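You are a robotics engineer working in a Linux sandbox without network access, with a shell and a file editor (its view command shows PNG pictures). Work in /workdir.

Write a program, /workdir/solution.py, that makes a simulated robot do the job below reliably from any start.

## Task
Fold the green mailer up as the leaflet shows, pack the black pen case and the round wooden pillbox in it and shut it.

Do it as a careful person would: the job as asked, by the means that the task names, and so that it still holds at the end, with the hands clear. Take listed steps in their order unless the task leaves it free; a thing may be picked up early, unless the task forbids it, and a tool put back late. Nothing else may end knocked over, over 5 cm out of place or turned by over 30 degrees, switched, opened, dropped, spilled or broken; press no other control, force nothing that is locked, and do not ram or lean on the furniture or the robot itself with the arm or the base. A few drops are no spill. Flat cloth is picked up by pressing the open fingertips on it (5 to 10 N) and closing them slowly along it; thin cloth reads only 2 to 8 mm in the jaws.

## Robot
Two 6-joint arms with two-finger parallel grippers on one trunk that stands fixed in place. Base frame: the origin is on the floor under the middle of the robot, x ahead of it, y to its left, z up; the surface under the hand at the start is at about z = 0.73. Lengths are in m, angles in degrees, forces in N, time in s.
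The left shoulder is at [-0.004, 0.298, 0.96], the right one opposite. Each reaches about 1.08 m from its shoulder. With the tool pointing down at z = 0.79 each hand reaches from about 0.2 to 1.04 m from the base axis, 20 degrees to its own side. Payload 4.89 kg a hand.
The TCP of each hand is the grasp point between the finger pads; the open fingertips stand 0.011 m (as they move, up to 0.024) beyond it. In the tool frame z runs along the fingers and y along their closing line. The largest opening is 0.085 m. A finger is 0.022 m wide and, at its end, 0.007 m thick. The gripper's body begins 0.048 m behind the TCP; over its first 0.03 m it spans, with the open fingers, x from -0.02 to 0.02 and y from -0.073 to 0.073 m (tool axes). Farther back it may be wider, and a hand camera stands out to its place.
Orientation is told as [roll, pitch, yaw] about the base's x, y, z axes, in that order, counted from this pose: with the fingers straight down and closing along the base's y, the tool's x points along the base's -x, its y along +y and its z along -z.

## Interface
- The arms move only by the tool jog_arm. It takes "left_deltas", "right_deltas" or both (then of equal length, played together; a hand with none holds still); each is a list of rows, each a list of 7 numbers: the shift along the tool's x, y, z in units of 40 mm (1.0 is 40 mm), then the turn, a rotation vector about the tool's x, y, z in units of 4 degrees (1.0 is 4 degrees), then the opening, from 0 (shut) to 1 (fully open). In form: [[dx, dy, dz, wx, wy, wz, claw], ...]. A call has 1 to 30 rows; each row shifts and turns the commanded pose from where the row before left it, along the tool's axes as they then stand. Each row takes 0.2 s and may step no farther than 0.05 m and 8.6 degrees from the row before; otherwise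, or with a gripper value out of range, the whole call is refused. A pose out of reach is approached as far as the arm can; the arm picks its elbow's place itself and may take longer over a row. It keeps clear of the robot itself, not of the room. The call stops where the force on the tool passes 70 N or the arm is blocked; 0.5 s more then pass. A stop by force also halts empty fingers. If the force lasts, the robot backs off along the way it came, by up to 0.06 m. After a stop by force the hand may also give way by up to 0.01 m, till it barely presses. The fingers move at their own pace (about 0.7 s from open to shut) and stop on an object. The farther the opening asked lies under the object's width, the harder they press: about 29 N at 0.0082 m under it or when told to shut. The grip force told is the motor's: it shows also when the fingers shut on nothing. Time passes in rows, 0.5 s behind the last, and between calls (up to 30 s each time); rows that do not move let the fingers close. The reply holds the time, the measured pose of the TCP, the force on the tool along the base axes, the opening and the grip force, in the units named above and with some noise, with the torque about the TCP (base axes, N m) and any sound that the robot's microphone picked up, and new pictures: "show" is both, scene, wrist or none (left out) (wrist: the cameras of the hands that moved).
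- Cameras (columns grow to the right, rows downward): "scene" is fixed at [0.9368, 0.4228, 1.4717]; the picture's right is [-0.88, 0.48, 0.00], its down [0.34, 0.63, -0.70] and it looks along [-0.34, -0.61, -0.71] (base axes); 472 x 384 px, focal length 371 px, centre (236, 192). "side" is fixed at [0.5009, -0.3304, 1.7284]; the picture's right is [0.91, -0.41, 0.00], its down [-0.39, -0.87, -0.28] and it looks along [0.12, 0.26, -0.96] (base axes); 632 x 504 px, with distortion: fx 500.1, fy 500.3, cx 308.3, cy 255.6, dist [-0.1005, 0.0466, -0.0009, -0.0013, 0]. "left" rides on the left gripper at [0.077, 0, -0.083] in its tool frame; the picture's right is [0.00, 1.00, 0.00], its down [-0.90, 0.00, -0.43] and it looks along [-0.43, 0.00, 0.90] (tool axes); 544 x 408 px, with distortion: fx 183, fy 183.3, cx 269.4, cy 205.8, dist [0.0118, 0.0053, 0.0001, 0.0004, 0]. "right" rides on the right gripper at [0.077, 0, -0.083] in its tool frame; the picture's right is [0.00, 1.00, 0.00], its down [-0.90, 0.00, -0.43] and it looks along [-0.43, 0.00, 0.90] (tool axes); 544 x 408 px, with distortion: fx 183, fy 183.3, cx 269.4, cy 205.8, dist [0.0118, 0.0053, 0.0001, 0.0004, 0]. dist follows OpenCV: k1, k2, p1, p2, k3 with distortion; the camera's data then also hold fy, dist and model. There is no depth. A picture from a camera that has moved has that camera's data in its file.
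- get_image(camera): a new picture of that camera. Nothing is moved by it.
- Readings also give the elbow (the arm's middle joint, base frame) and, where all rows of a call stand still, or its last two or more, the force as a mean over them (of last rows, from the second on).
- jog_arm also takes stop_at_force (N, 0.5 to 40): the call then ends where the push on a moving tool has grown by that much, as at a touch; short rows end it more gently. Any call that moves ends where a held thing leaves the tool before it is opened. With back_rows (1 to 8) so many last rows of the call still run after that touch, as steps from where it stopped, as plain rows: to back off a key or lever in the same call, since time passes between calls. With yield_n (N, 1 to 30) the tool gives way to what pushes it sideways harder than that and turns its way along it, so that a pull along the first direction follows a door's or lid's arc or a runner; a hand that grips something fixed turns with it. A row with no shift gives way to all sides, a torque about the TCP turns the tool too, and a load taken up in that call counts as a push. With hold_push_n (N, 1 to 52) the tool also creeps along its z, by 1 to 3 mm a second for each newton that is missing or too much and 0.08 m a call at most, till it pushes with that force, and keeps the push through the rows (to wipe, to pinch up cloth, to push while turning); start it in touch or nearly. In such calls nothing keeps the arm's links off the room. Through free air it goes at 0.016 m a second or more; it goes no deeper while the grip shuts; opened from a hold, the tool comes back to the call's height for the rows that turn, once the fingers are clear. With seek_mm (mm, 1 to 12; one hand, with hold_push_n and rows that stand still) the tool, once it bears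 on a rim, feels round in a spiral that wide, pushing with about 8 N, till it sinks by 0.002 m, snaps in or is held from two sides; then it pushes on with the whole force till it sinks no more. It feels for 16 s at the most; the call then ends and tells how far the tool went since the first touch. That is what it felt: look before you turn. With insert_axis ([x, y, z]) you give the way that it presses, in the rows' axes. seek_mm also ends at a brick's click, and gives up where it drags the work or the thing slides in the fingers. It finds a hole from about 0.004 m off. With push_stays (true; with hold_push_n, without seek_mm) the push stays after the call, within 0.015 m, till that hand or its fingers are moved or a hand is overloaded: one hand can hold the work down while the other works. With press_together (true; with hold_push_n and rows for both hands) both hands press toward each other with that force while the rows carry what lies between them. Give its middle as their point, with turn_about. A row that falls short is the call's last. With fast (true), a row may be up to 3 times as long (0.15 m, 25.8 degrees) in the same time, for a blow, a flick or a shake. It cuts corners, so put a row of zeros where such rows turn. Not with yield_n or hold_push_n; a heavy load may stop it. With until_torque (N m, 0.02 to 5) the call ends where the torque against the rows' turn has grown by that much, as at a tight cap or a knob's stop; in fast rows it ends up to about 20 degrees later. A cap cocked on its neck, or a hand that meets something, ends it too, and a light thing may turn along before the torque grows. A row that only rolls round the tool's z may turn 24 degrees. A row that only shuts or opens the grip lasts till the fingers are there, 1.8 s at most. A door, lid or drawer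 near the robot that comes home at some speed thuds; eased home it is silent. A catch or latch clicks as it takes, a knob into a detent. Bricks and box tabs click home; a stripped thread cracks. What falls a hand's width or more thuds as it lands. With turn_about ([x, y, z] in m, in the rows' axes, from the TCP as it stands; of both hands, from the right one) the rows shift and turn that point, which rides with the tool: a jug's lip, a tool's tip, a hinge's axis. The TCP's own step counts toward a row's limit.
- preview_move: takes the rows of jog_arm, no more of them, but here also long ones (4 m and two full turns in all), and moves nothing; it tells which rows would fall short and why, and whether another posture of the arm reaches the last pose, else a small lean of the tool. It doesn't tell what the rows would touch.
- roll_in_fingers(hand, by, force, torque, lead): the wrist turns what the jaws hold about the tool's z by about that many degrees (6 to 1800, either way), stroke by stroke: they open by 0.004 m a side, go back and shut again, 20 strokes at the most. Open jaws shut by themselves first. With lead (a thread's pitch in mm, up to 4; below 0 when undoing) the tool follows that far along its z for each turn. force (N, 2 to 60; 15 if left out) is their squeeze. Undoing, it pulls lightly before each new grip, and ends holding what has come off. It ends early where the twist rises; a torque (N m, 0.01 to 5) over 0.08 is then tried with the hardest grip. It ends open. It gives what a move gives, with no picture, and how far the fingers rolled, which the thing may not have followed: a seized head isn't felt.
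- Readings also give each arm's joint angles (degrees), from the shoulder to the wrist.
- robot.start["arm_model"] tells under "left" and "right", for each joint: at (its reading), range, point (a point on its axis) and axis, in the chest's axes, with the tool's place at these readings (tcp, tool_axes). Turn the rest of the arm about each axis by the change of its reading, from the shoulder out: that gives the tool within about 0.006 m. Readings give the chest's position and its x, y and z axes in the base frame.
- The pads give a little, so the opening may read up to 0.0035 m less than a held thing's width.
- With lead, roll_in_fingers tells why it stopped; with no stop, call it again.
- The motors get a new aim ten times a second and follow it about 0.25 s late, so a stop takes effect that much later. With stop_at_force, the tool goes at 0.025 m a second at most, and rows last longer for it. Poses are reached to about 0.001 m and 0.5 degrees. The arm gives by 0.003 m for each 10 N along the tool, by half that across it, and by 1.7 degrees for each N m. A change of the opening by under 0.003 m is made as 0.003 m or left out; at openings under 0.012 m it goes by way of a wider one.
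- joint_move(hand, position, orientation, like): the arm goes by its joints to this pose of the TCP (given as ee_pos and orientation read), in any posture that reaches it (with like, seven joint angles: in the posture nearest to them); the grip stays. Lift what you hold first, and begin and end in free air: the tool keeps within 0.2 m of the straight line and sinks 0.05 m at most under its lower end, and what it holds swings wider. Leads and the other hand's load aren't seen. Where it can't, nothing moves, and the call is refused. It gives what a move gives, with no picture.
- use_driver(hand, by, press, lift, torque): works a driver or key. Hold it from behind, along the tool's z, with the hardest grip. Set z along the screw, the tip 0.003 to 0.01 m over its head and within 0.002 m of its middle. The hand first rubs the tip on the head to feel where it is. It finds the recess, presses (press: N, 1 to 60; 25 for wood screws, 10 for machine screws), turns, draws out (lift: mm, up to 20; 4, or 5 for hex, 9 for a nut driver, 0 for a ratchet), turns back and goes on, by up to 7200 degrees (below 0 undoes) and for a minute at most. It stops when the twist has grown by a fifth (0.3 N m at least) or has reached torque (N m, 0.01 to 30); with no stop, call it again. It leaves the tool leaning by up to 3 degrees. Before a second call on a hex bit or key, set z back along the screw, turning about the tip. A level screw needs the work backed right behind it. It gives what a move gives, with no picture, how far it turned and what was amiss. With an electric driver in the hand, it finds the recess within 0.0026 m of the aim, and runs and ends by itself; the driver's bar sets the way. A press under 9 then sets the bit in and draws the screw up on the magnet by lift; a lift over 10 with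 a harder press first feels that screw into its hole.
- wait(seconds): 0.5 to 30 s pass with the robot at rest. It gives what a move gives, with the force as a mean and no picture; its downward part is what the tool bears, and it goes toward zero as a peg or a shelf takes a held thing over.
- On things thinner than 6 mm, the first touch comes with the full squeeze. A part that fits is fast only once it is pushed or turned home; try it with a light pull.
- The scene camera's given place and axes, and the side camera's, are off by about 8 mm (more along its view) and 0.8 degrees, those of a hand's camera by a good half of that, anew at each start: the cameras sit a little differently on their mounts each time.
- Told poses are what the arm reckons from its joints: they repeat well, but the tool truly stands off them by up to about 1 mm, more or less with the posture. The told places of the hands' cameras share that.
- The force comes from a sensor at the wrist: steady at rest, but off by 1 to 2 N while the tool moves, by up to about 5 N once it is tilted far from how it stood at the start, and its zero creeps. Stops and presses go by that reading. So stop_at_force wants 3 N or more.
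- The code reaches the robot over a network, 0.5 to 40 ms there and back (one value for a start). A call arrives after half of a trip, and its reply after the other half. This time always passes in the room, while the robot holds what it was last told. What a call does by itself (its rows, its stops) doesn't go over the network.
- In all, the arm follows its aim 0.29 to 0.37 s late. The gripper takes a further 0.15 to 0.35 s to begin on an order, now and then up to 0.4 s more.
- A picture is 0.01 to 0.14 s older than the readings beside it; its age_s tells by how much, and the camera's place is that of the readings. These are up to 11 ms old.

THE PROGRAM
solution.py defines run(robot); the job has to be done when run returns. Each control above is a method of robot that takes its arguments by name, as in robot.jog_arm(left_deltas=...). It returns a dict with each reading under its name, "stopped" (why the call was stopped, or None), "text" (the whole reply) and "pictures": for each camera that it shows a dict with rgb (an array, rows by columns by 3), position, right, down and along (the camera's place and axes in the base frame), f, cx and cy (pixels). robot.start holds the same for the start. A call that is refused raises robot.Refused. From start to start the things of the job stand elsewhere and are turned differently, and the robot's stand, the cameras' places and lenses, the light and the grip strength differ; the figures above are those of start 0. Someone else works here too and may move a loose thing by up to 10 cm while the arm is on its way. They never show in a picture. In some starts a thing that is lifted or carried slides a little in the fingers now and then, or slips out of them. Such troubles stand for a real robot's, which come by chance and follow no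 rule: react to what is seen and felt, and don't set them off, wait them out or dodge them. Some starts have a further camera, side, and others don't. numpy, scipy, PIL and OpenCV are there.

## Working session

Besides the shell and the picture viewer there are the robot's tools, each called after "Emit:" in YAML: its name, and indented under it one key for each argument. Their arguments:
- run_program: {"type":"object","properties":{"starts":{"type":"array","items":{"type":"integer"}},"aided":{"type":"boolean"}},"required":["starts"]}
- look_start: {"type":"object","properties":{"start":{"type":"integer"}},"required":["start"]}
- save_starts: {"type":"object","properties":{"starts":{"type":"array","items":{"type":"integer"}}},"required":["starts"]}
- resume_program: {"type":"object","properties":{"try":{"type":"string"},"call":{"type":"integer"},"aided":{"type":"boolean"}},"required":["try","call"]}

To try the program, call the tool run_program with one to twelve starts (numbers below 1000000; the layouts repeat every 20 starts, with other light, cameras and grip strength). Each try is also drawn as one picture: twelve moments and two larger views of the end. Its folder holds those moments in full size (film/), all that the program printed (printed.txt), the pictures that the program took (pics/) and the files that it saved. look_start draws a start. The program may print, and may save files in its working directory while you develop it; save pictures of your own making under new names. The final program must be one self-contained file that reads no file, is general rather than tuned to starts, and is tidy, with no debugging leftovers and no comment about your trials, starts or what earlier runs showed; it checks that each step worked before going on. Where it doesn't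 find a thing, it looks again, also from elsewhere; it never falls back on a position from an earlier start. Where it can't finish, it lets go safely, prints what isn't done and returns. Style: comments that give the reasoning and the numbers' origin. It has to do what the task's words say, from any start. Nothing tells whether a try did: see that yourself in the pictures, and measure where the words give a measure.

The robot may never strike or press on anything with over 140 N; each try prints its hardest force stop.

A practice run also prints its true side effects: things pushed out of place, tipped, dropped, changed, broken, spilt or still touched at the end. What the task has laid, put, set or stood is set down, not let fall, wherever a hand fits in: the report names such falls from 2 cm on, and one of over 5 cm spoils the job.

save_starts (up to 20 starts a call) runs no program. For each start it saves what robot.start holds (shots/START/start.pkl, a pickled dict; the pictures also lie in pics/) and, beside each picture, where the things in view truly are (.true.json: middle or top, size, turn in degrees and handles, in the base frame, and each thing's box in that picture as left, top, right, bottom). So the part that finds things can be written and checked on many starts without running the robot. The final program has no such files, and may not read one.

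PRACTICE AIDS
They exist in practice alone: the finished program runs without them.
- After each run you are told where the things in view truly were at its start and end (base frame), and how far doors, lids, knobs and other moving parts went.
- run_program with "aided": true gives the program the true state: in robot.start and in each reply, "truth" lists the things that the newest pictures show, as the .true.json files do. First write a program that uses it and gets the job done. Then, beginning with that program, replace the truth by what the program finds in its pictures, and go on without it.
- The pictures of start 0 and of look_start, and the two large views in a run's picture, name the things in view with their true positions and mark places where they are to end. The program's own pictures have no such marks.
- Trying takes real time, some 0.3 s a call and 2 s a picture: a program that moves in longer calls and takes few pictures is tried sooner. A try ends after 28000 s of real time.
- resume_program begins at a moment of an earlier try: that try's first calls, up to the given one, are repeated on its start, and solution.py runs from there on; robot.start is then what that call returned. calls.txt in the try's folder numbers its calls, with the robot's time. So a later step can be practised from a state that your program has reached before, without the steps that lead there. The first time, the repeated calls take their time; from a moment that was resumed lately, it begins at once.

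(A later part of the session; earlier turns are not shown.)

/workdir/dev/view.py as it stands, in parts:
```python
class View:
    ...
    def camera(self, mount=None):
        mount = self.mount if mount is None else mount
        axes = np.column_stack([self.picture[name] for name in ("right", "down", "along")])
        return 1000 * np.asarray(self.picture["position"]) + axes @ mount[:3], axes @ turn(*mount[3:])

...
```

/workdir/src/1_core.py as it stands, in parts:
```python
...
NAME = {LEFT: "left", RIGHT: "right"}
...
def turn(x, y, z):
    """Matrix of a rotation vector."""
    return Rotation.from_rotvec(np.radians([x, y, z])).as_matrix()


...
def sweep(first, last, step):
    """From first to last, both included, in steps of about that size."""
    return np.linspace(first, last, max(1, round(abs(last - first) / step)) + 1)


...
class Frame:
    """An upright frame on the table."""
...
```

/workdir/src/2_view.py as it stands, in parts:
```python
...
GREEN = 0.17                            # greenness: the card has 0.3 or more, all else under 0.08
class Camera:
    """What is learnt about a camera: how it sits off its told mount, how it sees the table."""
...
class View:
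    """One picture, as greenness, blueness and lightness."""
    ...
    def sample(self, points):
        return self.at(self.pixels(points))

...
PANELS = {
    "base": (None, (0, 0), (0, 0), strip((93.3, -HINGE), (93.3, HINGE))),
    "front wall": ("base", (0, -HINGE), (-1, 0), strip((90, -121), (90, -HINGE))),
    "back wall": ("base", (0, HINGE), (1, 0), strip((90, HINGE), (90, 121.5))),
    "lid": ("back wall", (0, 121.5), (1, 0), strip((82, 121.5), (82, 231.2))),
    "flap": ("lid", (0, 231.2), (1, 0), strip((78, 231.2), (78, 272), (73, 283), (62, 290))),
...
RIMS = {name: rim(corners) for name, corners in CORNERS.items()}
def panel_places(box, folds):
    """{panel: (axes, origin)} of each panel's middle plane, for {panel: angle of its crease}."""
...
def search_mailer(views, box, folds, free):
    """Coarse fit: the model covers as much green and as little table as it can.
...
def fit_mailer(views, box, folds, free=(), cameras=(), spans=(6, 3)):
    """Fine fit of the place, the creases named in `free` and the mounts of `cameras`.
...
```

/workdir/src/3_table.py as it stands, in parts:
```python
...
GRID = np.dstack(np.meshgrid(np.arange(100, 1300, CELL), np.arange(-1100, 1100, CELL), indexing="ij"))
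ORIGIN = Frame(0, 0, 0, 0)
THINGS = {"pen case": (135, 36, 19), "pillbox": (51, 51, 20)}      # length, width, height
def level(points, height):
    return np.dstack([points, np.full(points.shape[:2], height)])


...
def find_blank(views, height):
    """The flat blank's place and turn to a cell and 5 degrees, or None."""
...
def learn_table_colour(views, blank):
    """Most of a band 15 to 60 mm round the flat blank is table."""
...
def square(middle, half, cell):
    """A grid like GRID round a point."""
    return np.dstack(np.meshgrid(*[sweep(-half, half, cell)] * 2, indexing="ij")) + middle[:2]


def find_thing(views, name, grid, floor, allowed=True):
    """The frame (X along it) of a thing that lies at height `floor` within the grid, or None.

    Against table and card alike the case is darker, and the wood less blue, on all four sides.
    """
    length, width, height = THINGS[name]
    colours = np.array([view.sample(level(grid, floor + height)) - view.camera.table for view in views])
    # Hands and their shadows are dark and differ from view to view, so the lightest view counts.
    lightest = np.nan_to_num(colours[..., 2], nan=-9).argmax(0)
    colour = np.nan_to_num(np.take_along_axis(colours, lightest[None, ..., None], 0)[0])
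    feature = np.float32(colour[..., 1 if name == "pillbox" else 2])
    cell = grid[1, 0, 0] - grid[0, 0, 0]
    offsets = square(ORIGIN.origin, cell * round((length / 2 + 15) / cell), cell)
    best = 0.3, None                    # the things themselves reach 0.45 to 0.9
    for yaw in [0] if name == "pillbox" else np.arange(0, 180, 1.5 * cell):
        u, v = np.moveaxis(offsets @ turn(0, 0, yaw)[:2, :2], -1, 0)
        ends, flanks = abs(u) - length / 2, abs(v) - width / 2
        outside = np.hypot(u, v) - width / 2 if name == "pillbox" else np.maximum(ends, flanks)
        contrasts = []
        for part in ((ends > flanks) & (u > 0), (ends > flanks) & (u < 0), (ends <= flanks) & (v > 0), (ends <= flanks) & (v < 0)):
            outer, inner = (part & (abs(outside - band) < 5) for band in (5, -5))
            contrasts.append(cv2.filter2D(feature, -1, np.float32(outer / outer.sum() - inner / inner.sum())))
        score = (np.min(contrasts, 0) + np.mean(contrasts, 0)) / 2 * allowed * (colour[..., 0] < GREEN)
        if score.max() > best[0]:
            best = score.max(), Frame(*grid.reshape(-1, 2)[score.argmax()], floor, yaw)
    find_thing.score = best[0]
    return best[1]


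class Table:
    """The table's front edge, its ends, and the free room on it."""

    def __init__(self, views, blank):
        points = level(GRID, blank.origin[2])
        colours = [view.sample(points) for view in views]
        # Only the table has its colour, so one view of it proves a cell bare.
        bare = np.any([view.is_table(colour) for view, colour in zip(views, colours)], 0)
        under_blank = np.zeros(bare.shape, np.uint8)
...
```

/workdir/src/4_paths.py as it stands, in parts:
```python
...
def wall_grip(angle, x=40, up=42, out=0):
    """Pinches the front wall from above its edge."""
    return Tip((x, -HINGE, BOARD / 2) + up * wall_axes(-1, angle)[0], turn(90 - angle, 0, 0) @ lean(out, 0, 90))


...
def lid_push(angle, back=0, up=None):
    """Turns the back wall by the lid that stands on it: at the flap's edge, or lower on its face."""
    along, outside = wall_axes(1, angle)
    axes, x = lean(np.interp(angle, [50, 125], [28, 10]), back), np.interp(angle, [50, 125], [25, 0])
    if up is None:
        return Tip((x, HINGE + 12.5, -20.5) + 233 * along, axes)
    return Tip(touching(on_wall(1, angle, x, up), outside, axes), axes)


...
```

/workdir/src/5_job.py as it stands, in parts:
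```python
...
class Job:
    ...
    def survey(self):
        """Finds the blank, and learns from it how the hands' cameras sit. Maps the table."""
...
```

```bash
cd /workdir; python - <<'EOF'
p='/workdir/src/3_table.py'; s=open(p).read()
old=s[s.index('def find_thing('):s.index('class Table:')]
new='''def find_thing(views, name, grid, floor, allowed=True):
    """The frame (X along it) of a thing that lies at height `floor` within the grid, or None.

    Its top is unlike both table and card up to its outline, and all four sides end there.
    """
    length, width, height = THINGS[name]
    colours = np.array([view.sample(level(grid, floor + height)) for view in views])
    # The case, black or glaring white, is 0.2 to 0.5 less blue than the table, the wood over 0.8.
    less_blue = np.array([view.camera.table[1] for view in views])[:, None, None] - colours[..., 1]
    like = np.interp(less_blue, *(([0.5, 0.8], [0, 1]) if name == "pillbox" else ([0.06, 0.18, 0.6, 0.8], [0, 1, 1, 0])))
    # Hands differ from view to view, so the view that is least like the thing counts.
    like = np.float32(np.nan_to_num(np.fmin.reduce(like * ~(colours[..., 0] > GREEN))))
    cell = grid[1, 0, 0] - grid[0, 0, 0]
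    offsets = square(ORIGIN.origin, cell * round((length / 2 + 15) / cell), cell)
    best = 0.3, None
    for yaw in [0] if name == "pillbox" else np.arange(0, 180, 1.5 * cell):
        u, v = np.moveaxis(offsets @ turn(0, 0, yaw)[:2, :2], -1, 0)
        ends, flanks = abs(u) - length / 2, abs(v) - width / 2
        outside = np.hypot(u, v) - width / 2 if name == "pillbox" else np.maximum(ends, flanks)
        contrasts = []
        for part in ((ends > flanks) & (u > 0), (ends > flanks) & (u < 0), (ends <= flanks) & (v > 0), (ends <= flanks) & (v < 0)):
            inner, outer = (part & (abs(outside - band) < 5) for band in (-5, 5))
            contrasts.append(cv2.filter2D(like, -1, np.float32(inner / inner.sum() - outer / outer.sum())))
        score = (np.min(contrasts, 0) + np.mean(contrasts, 0)) / 2 * allowed
        if score.max() > best[0]:
            best = score.max(), Frame(*grid.reshape(-1, 2)[score.argmax()], floor, yaw)
    find_thing.score = best[0]; find_thing.like = like
    return best[1]


'''
open(p,'w').write(s.replace(old,new))
EOF
cat > dev/t3.py <<'EOF'
import pickle,sys,time,glob,json
from PIL import Image
for f in sorted(glob.glob('/workdir/src/[123]_*.py')): exec(open(f).read())
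np.set_printoptions(precision=1,suppress=True)
TN={'pen case':'black pen case','pillbox':'round wooden pillbox'}
def show(tag,views,n,true,yaw,allowed=True,floor=730,half=180):
    g=square(np.array([*true,0]),half,2); F=find_thing(views,n,g,floor); s=find_thing.score; L=find_thing.like
    far=np.linalg.norm(GRID-true,axis=2)>90
    G=find_thing(views,n,GRID,730,far*allowed)
    print(f'{tag} {n[:3]} {s:.2f}',F and (F.origin[:2]-true,round((F.yaw-yaw+90)%180-90,1) if n[1]=='e' else ''),f'false {find_thing.score:.2f}',end=' | ')
    return cv2.resize(np.uint8(L*255),(180,180))
ims=[]
for run in ('034_start21','034_start38'):
    V,tr=pickle.load(open(f'/workdir/runs/{run}/survey.pkl','rb')); M={'left':Camera(),'right':Camera()}
    views=[View(st[c],M[c],0) for st in V[1:] for c in st]
    b=find_blank(views,730); learn_table_colour(views,b)
    b,f,q=fit_mailer(views,b,{},cameras=list(M.values()),spans=(14,8,4,3)); top=Table(views,b).top
    for n in THINGS: ims.append(show(run,views,n,1000*np.array(tr[TN[n]]['centre'][:2]),tr[TN[n]]['yaw'],top))
    print()
    if '21' in run: M21=M,top
def load(f,cam,o):
    p=json.load(open(f+'.json')); p['rgb']=np.array(Image.open(f+'.png').convert('RGB')); return View(p,cam,o)
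for f,o in (('244_right',66),('240_right',0),('239_left',0)):
    v=load('/workdir/runs/043_start21/pics/'+f,M21[0][f[4:]],o)
    for n,t,y in (('pen case',(505,-467),-96),('pillbox',(667,-460),0)): ims.append(show(f,[v],n,np.array(t),y,M21[1]))
    print()
for k in range(20):
    S=pickle.load(open(f'/workdir/shots/{k}/start.pkl','rb')); tr={}
    for f in glob.glob(f'/workdir/shots/{k}/**/*.true.json',recursive=True):
        T=json.load(open(f)); tr.update({t['name']:t for t in (T['things'] if isinstance(T,dict) else T)})
    if 'side' not in S['pictures']: continue
    v=[View(S['pictures']['side'],Camera())]; t=tr['green mailer']; learn_table_colour(v,Frame(*(1000*np.array(t['centre'][:2])),730,t['yaw']))
    for n in THINGS:
        if TN[n] in tr: ims.append(show(k,v,n,1000*np.array(tr[TN[n]]['centre'][:2]),tr[TN[n]]['yaw']))
    print()
while len(ims)%8: ims.append(ims[0]*0)
cv2.imwrite('/workdir/m0.png',np.vstack([np.hstack(ims[i:i+8]) for i in range(0,len(ims),8)]))
EOF
python dev/t3.py 2>&1 | sed 's/array//g; s/np.float64//g'
```

```text
034_start21 pen 0.51 (([4., 0.]), (0.0)) false 0.38 | 034_start21 pil 0.85 (([0., 4.]), '') false 0.30 | 
034_start38 pen 0.30 None false 0.37 | 034_start38 pil 0.72 (([-6.,  0.]), '') false 0.30 | 
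244_right pen 0.85 (([2., 2.]), (0.0)) false 0.30 | 244_right pil 0.77 (([-2.,  2.]), '') false 0.30 | 
240_right pen 0.45 (([-70., 174.]), (6.0)) false 0.36 | 240_right pil 0.84 (([0., 2.]), '') false 0.35 | 
239_left pen 0.68 (([0., 4.]), (0.0)) false 0.39 | 239_left pil 0.40 (([-2., 14.]), '') false 0.30 | 
0 pen 0.72 (([ 10., -10.]), (1.0)) false 0.44 | 0 pil 0.87 (([ 12., -10.]), '') false 0.39 | 
1 pen 0.67 (([12.,  4.]), (0.0)) false 0.36 | 1 pil 0.84 (([10.,  8.]), '') false 0.42 | 
2 pen 0.68 (([-2.,  2.]), (1.0)) false 0.35 | 2 pil 0.92 (([0., 2.]), '') false 0.40 | 
3 pen 0.36 (([ 4., 16.]), (-1.0)) false 0.40 | 3 pil 0.88 (([ 8., 14.]), '') false 0.39 | 
4 pen 0.44 (([-8., -2.]), (1.0)) false 0.45 | 4 pil 0.92 (([-6.,  0.]), '') false 0.30 | 
5 pen 0.67 (([-2., -4.]), (0.0)) false 0.32 | 5 pil 0.85 (([-2., -4.]), '') false 0.38 | 
6 pen 0.30 None false 0.36 | 6 pil 0.88 (([-2.,  2.]), '') false 0.45 | 
7 pen 0.49 (([-14.,   4.]), (3.0)) false 0.34 | 7 pil 0.89 (([-8.,  6.]), '') false 0.41 | 
8 pen 0.61 (([-12.,   2.]), (0.0)) false 0.30 | 8 pil 0.90 (([-12.,   2.]), '') false 0.37 | 
9 pen 0.46 (([-180., -106.]), (-72.0)) false 0.38 | 9 pil 0.91 (([ 6., -4.]), '') false 0.40 | 
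10 pen 0.36 (([-2., -2.]), (-3.0)) false 0.36 | 10 pil 0.84 (([ 0., -2.]), '') false 0.38 | 
11 pen 0.43 (([104., 176.]), (-9.0)) false 0.35 | 11 pil 0.90 (([ 0., 10.]), '') false 0.39 | 
12 pen 0.72 (([-6., -2.]), (1.0)) false 0.40 | 12 pil 0.90 (([-6., -2.]), '') false 0.35 | 
13 pen 0.77 (([0., 0.]), (0.0)) false 0.44 | 13 pil 0.90 (([ 2., -2.]), '') false 0.41 | 
14 pen 0.57 (([0., 4.]), (0.0)) false 0.38 | 14 pil 0.85 (([0., 4.]), '') false 0.30 | 
15 pen 0.53 (([0., 8.]), (0.0)) false 0.38 | 15 pil 0.90 (([2., 6.]), '') false 0.40 | 
16 pen 0.41 (([-28., -10.]), (-4.0)) false 0.42 | 16 pil 0.90 (([-12.,  12.]), '') false 0.40 | 
17 pen 0.30 None false 0.42 | 17 pil 0.81 (([8., 6.]), '') false 0.39 | 
18 pen 0.55 (([-8.,  8.]), (0.0)) false 0.37 | 18 pil 0.89 (([-8.,  6.]), '') false 0.43 | 
19 pen 0.63 (([ 6., 18.]), (1.0)) false 0.35 | 19 pil 0.85 (([ 8., 18.]), '') false 0.37 | 
```

View /workdir/m0.png

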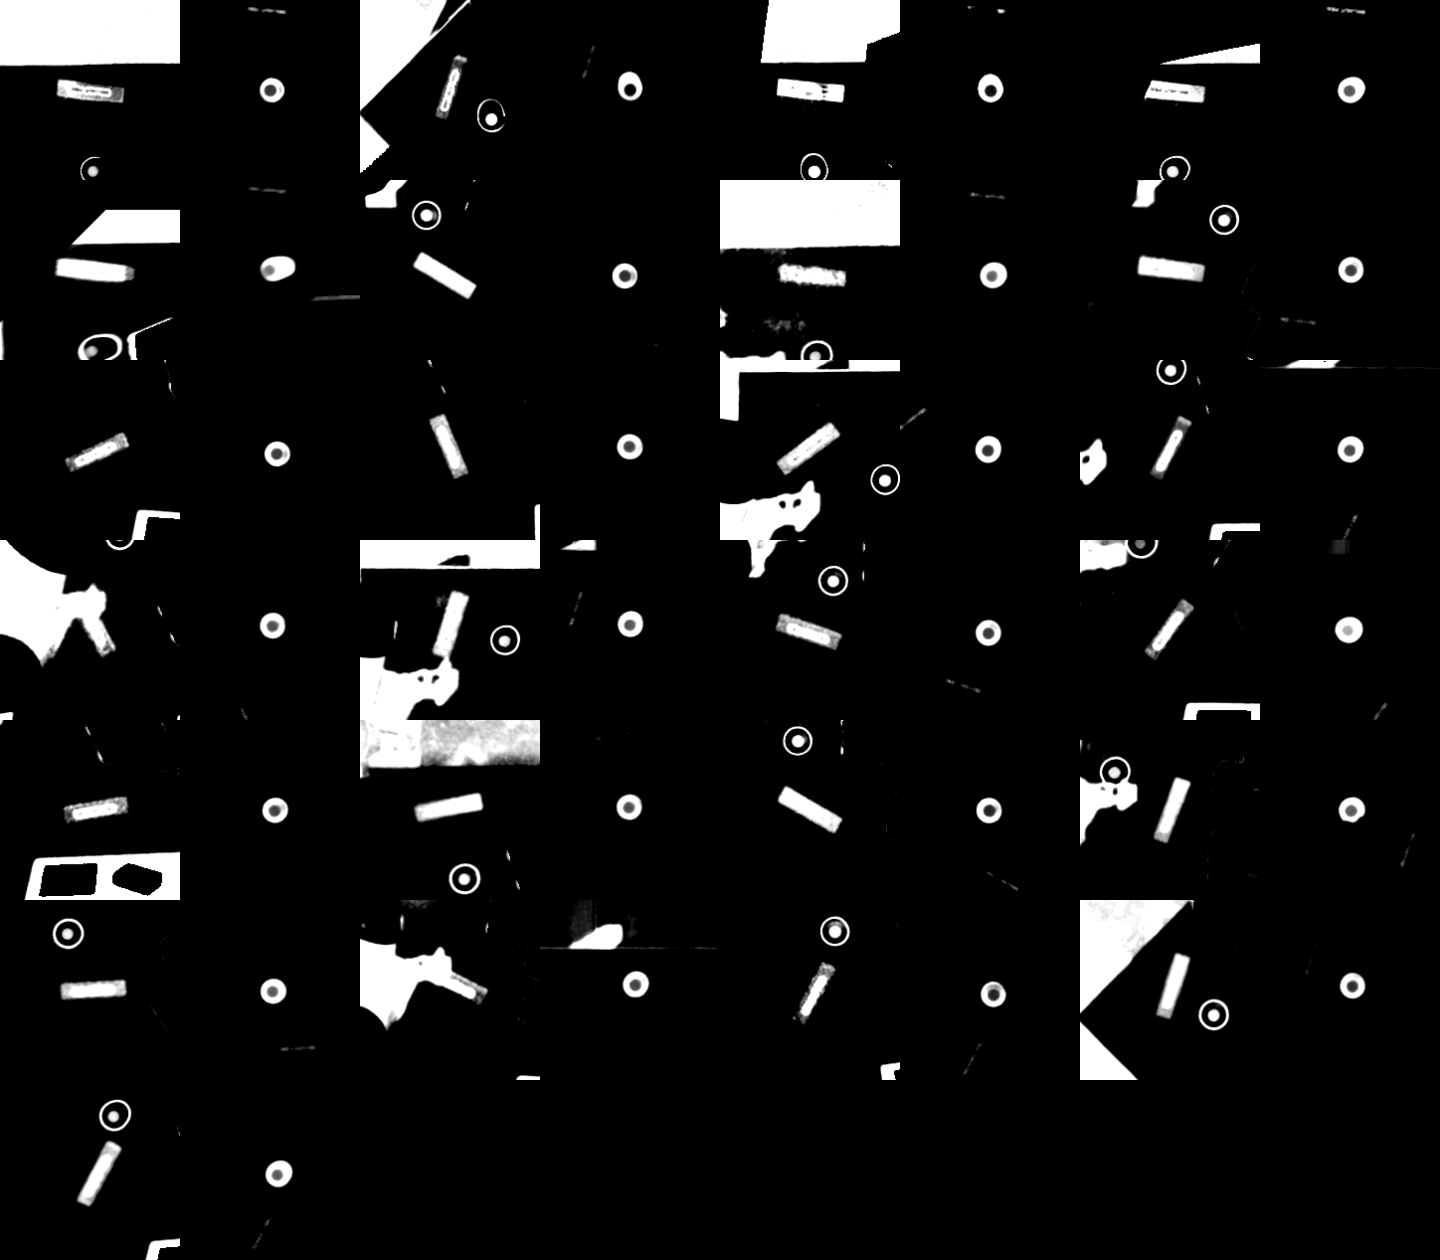

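```bash
cd /workdir; python - <<'EOF'
p='/workdir/src/3_table.py'; s=open(p).read()
old=s[s.index("    # The case, black or glaring"):s.index("    # Hands differ from view")]
new='''    _, less_blue, darker = np.moveaxis(np.array([[[view.camera.table]] for view in views]) - colours, -1, 0)
    if name == "pillbox":               # its wood is over 0.8 less blue than the table
        like = np.interp(less_blue, [0.5, 0.8], [0, 1])
    else:                               # darker than the table in shade, or 0.3 less blue where it glares
        like = np.interp(np.maximum(darker, 0) + 4 * less_blue, [0.5, 1.3], [0, 1])
'''
s=s.replace(old,new).replace("(np.min(contrasts, 0) + np.mean(contrasts, 0)) / 2","(2 * np.min(contrasts, 0) + np.mean(contrasts, 0)) / 3").replace("best = 0.3, None\n    for yaw in [0]","best = 0.2, None\n    for yaw in [0]")
open(p,'w').write(s)
EOF
python dev/t3.py 2>&1 | sed 's/array//g; s/np.float64//g; s/[][()]//g'
```

```text
034_start21 pen 0.60 6., 2., 0.0 false 0.32 | 034_start21 pil 0.84 0., 4., '' false 0.20 | 
034_start38 pen 0.51 -6.,  2., -3.0 false 0.29 | 034_start38 pil 0.69 -6.,  0., '' false 0.28 | 
244_right pen 0.49 0., 0., 0.0 false 0.20 | 244_right pil 0.74 -2.,  2., '' false 0.20 | 
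240_right pen 0.40 10., 12., 9.0 false 0.29 | 240_right pil 0.82 0., 2., '' false 0.34 | 
239_left pen 0.30  6., 26., 6.0 false 0.32 | 239_left pil 0.36 -2., 14., '' false 0.20 | 
0 pen 0.62  10., -10., -2.0 false 0.32 | 0 pil 0.85  12., -10., '' false 0.38 | 
1 pen 0.73 12.,  4., 0.0 false 0.29 | 1 pil 0.83 10.,  8., '' false 0.41 | 
2 pen 0.78 -2.,  2., -2.0 false 0.27 | 2 pil 0.92 0., 2., '' false 0.37 | 
3 pen 0.86  6., 14., -1.0 false 0.31 | 3 pil 0.87  8., 14., '' false 0.37 | 
4 pen 0.71 -6., -4., -2.0 false 0.38 | 4 pil 0.91 -6.,  0., '' false 0.20 | 
5 pen 0.58 -4., -6., 3.0 false 0.26 | 5 pil 0.83 -2., -4., '' false 0.35 | 
6 pen 0.70 -4.,  0., 0.0 false 0.36 | 6 pil 0.87 -2.,  0., '' false 0.43 | 
7 pen 0.47 -14.,   6., 0.0 false 0.25 | 7 pil 0.89 -8.,  6., '' false 0.38 | 
8 pen 0.63 -12.,   0., 0.0 false 0.29 | 8 pil 0.90 -12.,   0., '' false 0.35 | 
9 pen 0.76  4., -2., 0.0 false 0.30 | 9 pil 0.91  6., -4., '' false 0.38 | 
10 pen 0.80  0., -2., 0.0 false 0.29 | 10 pil 0.83  0., -2., '' false 0.37 | 
11 pen 0.76  0., 12., 0.0 false 0.27 | 11 pil 0.89  0., 10., '' false 0.37 | 
12 pen 0.61 -6., -4., 1.0 false 0.33 | 12 pil 0.90 -6., -2., '' false 0.33 | 
13 pen 0.80 0., 0., 0.0 false 0.40 | 13 pil 0.90  2., -2., '' false 0.40 | 
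14 pen 0.68 0., 4., 0.0 false 0.27 | 14 pil 0.84 0., 4., '' false 0.20 | 
15 pen 0.78 0., 6., 0.0 false 0.34 | 15 pil 0.89 2., 6., '' false 0.39 | 
16 pen 0.39 -20.,  12., -13.0 false 0.34 | 16 pil 0.90 -12.,  12., '' false 0.35 | 
17 pen 0.67 8., 6., 2.0 false 0.35 | 17 pil 0.79 8., 6., '' false 0.36 | 
18 pen 0.69 -6.,  6., 0.0 false 0.32 | 18 pil 0.88 -8.,  6., '' false 0.42 | 
19 pen 0.73  8., 20., -2.0 false 0.33 | 19 pil 0.85  8., 18., '' false 0.34 | 
```

View /workdir/m0.png

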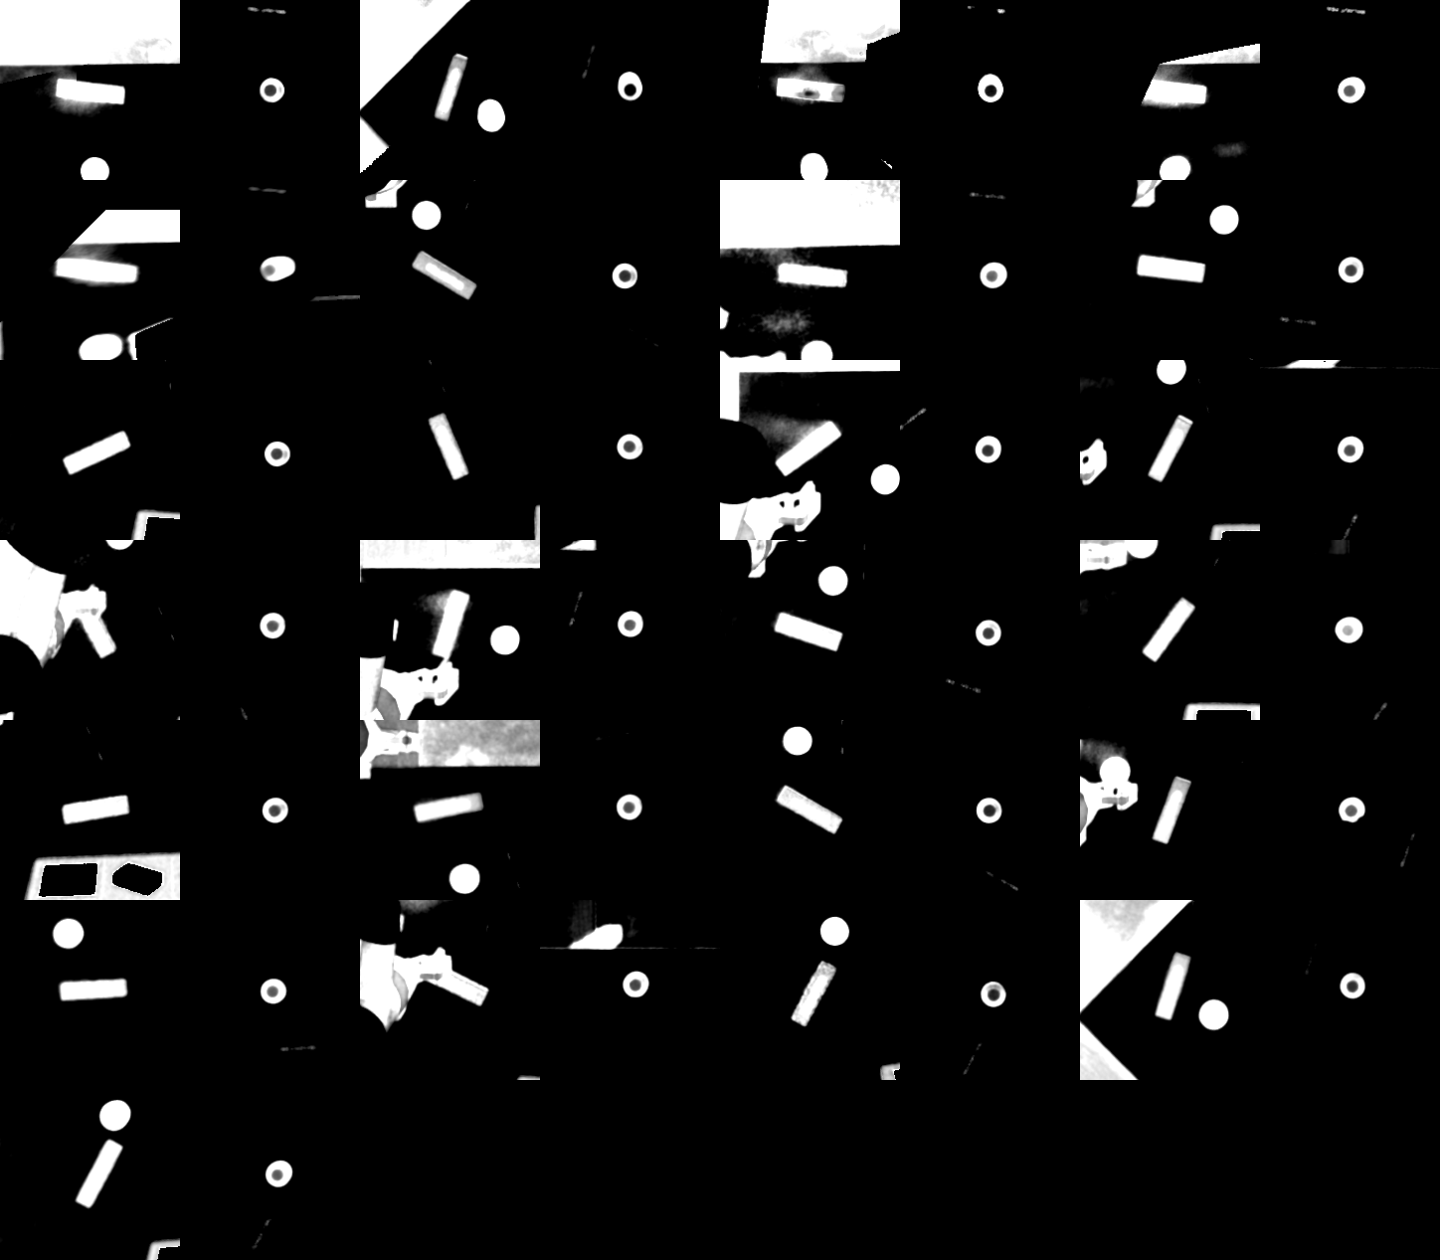

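```bash
cd /workdir; cat > dev/t4.py <<'EOF'
import pickle,sys,time,glob,json,os
from PIL import Image
src=''.join(open(f).read() for f in sorted(glob.glob('/workdir/src/[123]_*.py')))
src=src.replace("np.interp(np.maximum(darker, 0) + 4 * less_blue, [0.5, 1.3], [0, 1])","FEAT(np.maximum(darker,0),less_blue)")
exec(src)
np.set_printoptions(precision=2,suppress=True,linewidth=200)
cases=[]
for run in ('034_start21','034_start38'):
    V,tr=pickle.load(open(f'/workdir/runs/{run}/survey.pkl','rb')); M={'left':Camera(),'right':Camera()}
    views=[View(st[c],M[c],0) for st in V[1:] for c in st]
    b=find_blank(views,730); learn_table_colour(views,b)
    b,f,q=fit_mailer(views,b,{},cameras=list(M.values()),spans=(14,8,4,3))
    cases.append((views,1000*np.array(tr['black pen case']['centre'][:2])))
    if '21' in run: M21=M
p=json.load(open('/workdir/runs/043_start21/pics/244_right.json')); p['rgb']=np.array(Image.open('/workdir/runs/043_start21/pics/244_right.png').convert('RGB'))
cases.append(([View(p,M21['right'],66)],np.array((505,-467))))
for k in (0,1,3,4,5,8,9,10,12,14,18):
    S=pickle.load(open(f'/workdir/shots/{k}/start.pkl','rb')); tr={}
    for f in glob.glob(f'/workdir/shots/{k}/**/*.true.json',recursive=True):
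        T=json.load(open(f)); tr.update({t['name']:t for t in (T['things'] if isinstance(T,dict) else T)})
    v=[View(S['pictures']['side'],Camera())]; t=tr['green mailer']; learn_table_colour(v,Frame(*(1000*np.array(t['centre'][:2])),730,t['yaw']))
    cases.append((v,1000*np.array(tr['black pen case']['centre'][:2])))
for w,a,b in ((4,.5,1.3),(6,.7,1.3),(6,.8,1.2),(8,.8,1.4),(8,1,1.4),(10,1,1.5),(5,.7,1.1),(6,.6,1.0)):
    FEAT=lambda d,l: np.interp(d+w*l,[a,b],[0,1]); sc=[]
    for v,t in cases: find_thing(v,'pen case',square(np.array([*t,0]),100,2),730); sc.append(find_thing.score)
    print(w,a,b,np.array(sc),min(sc))
EOF
python dev/t4.py
```

```text
4 0.5 1.3 [0.6  0.51 0.49 0.62 0.73 0.86 0.71 0.58 0.63 0.76 0.8  0.61 0.68 0.69] 0.4897898
6 0.7 1.3 [0.65 0.57 0.76 0.84 0.76 0.89 0.78 0.62 0.63 0.78 0.83 0.85 0.81 0.85] 0.5702118
6 0.8 1.2 [0.66 0.58 0.79 0.85 0.79 0.9  0.79 0.63 0.64 0.78 0.83 0.87 0.82 0.87] 0.57894325
8 0.8 1.4 [0.68 0.59 0.78 0.86 0.76 0.89 0.79 0.66 0.63 0.78 0.83 0.84 0.84 0.89] 0.58674484
8 1 1.4 [0.75 0.53 0.84 0.85 0.83 0.9  0.76 0.74 0.67 0.79 0.84 0.87 0.81 0.86] 0.528687
10 1 1.5 [0.73 0.57 0.81 0.86 0.79 0.91 0.78 0.72 0.64 0.78 0.84 0.85 0.85 0.9 ] 0.5706193
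5 0.7 1.1 [0.59 0.61 0.71 0.84 0.75 0.89 0.81 0.58 0.63 0.77 0.85 0.86 0.82 0.87] 0.58230853
6 0.6 1.0 [0.48 0.71 0.56 0.85 0.6  0.82 0.86 0.46 0.49 0.69 0.82 0.8  0.89 0.9 ] 0.46052948
```

```bash
cd /workdir; sed -i 's/np.interp(np.maximum(darker, 0) + 4 \* less_blue, \[0.5, 1.3\], \[0, 1\])/np.interp(np.maximum(darker, 0) + 8 * less_blue, [0.9, 1.35], [0, 1])/; s/    best = 0.2, None$/    best = 0.42, None                   # the things reach 0.5 to 0.9, what merely resembles them 0.4/' src/3_table.py
cat > dev/t5.py <<'EOF'
import pickle,sys,time,glob,json
for f in sorted(glob.glob('/workdir/src/[123]_*.py')): exec(open(f).read())
np.set_printoptions(precision=2,suppress=True,linewidth=220)
def edge_angle(views, box, folds, name):
    points, normals = RIMS[name]
    free = abs(points[:, 0]) > abs(PANELS[name][1][0]) + 5
    def contrast(angle):
        axes, origin = panel_places(box, {**folds, name: angle})[name]
        across = origin + (points[free, None] + normals[free, None] * sweep(-5, 5, 1)[:, None]) @ axes.T
        return np.nansum([np.minimum(np.ptp(view.sample(across)[..., 2], axis=1), 0.5) for view in views])/free.sum()
    A=sweep(-30,130,5); s=np.array([contrast(a) for a in A]); return A[s.argmax()],s
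L,cams=pickle.load(open(glob.glob(f'/workdir/runs/{sys.argv[1]}*/looks.pkl')[0],'rb'))
C=[]
for s in NAME: c=Camera(); c.mount,c.table=cams[s]; C.append(c)
ims=[]
for t,pics,o,place,folds,free,TRUE in L:
    if 'front wall' not in folds or 'left outer wall' in folds: continue
    views=[View(p,C[i],o[i]) for i,p in pics]
    fr=('front wall','back wall')
    box,f=search_mailer(views,Frame(*place[:2],730,place[2]),folds,fr); box,f,q=fit_mailer(views,box,f,fr,spans=(9,5,3))
    ims.append(np.hstack([p['rgb'][:260,:,::-1] for i,p in pics]))
    for side in 'left','right':
        for e in 'front','back':
            a,s=edge_angle(views,box,f,f'{side} {e} ear'); print(round(t),side,e,a,TRUE.get(e[0]+'e'+side[0].upper()),s[::2])
cv2.imwrite('/workdir/m0.png',np.vstack(ims))
EOF
python dev/t5.py 035
```

```text
164 left front -10.0 -9.3 [0.21 0.15 0.38 0.17 0.08 0.07 0.06 0.05 0.05 0.04 0.07 0.07 0.08 0.07 0.07 0.05 0.07]
164 left back -10.0 -7.6 [0.13 0.15 0.52 0.22 0.1  0.08 0.07 0.07 0.07 0.06 0.08 0.09 0.08 0.09 0.08 0.07 0.08]
164 right front -10.0 -9.3 [0.09 0.12 0.4  0.16 0.08 0.07 0.07 0.07 0.05 0.05 0.07 0.08 0.09 0.08 0.06 0.06 0.07]
164 right back -5.0 -7.6 [0.15 0.18 0.49 0.26 0.11 0.07 0.07 0.07 0.06 0.06 0.07 0.08 0.08 0.08 0.08 0.07 0.07]
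200 left front -10.0 -9.3 [0.22 0.13 0.37 0.16 0.07 0.06 0.06 0.05 0.05 0.05 0.06 0.07 0.07 0.07 0.07 0.05 0.06]
200 left back -5.0 -7.6 [0.26 0.26 0.41 0.28 0.15 0.11 0.09 0.07 0.06 0.06 0.07 0.06 0.08 0.07 0.08 0.08 0.07]
200 right front 90.0 92.6 [0.06 0.07 0.1  0.1  0.11 0.11 0.14 0.14 0.12 0.19 0.31 0.5  0.88 0.68 0.46 0.31 0.25]
200 right back 85.0 85.9 [0.27 0.22 0.12 0.11 0.13 0.14 0.14 0.16 0.2  0.23 0.33 0.61 0.65 0.29 0.26 0.23 0.17]
236 left front 90.0 93.0 [0.18 0.06 0.08 0.09 0.1  0.1  0.11 0.12 0.14 0.18 0.3  0.45 0.86 0.68 0.44 0.26 0.23]
236 left back 90.0 89.6 [0.18 0.17 0.11 0.12 0.11 0.12 0.15 0.17 0.18 0.2  0.27 0.47 0.84 0.41 0.25 0.22 0.2 ]
236 right front 95.0 92.6 [0.05 0.06 0.09 0.09 0.11 0.12 0.14 0.14 0.13 0.2  0.31 0.47 0.87 0.68 0.46 0.32 0.27]
236 right back 85.0 85.8 [0.18 0.14 0.12 0.13 0.14 0.14 0.14 0.17 0.2  0.22 0.32 0.61 0.67 0.27 0.23 0.24 0.2 ]
```

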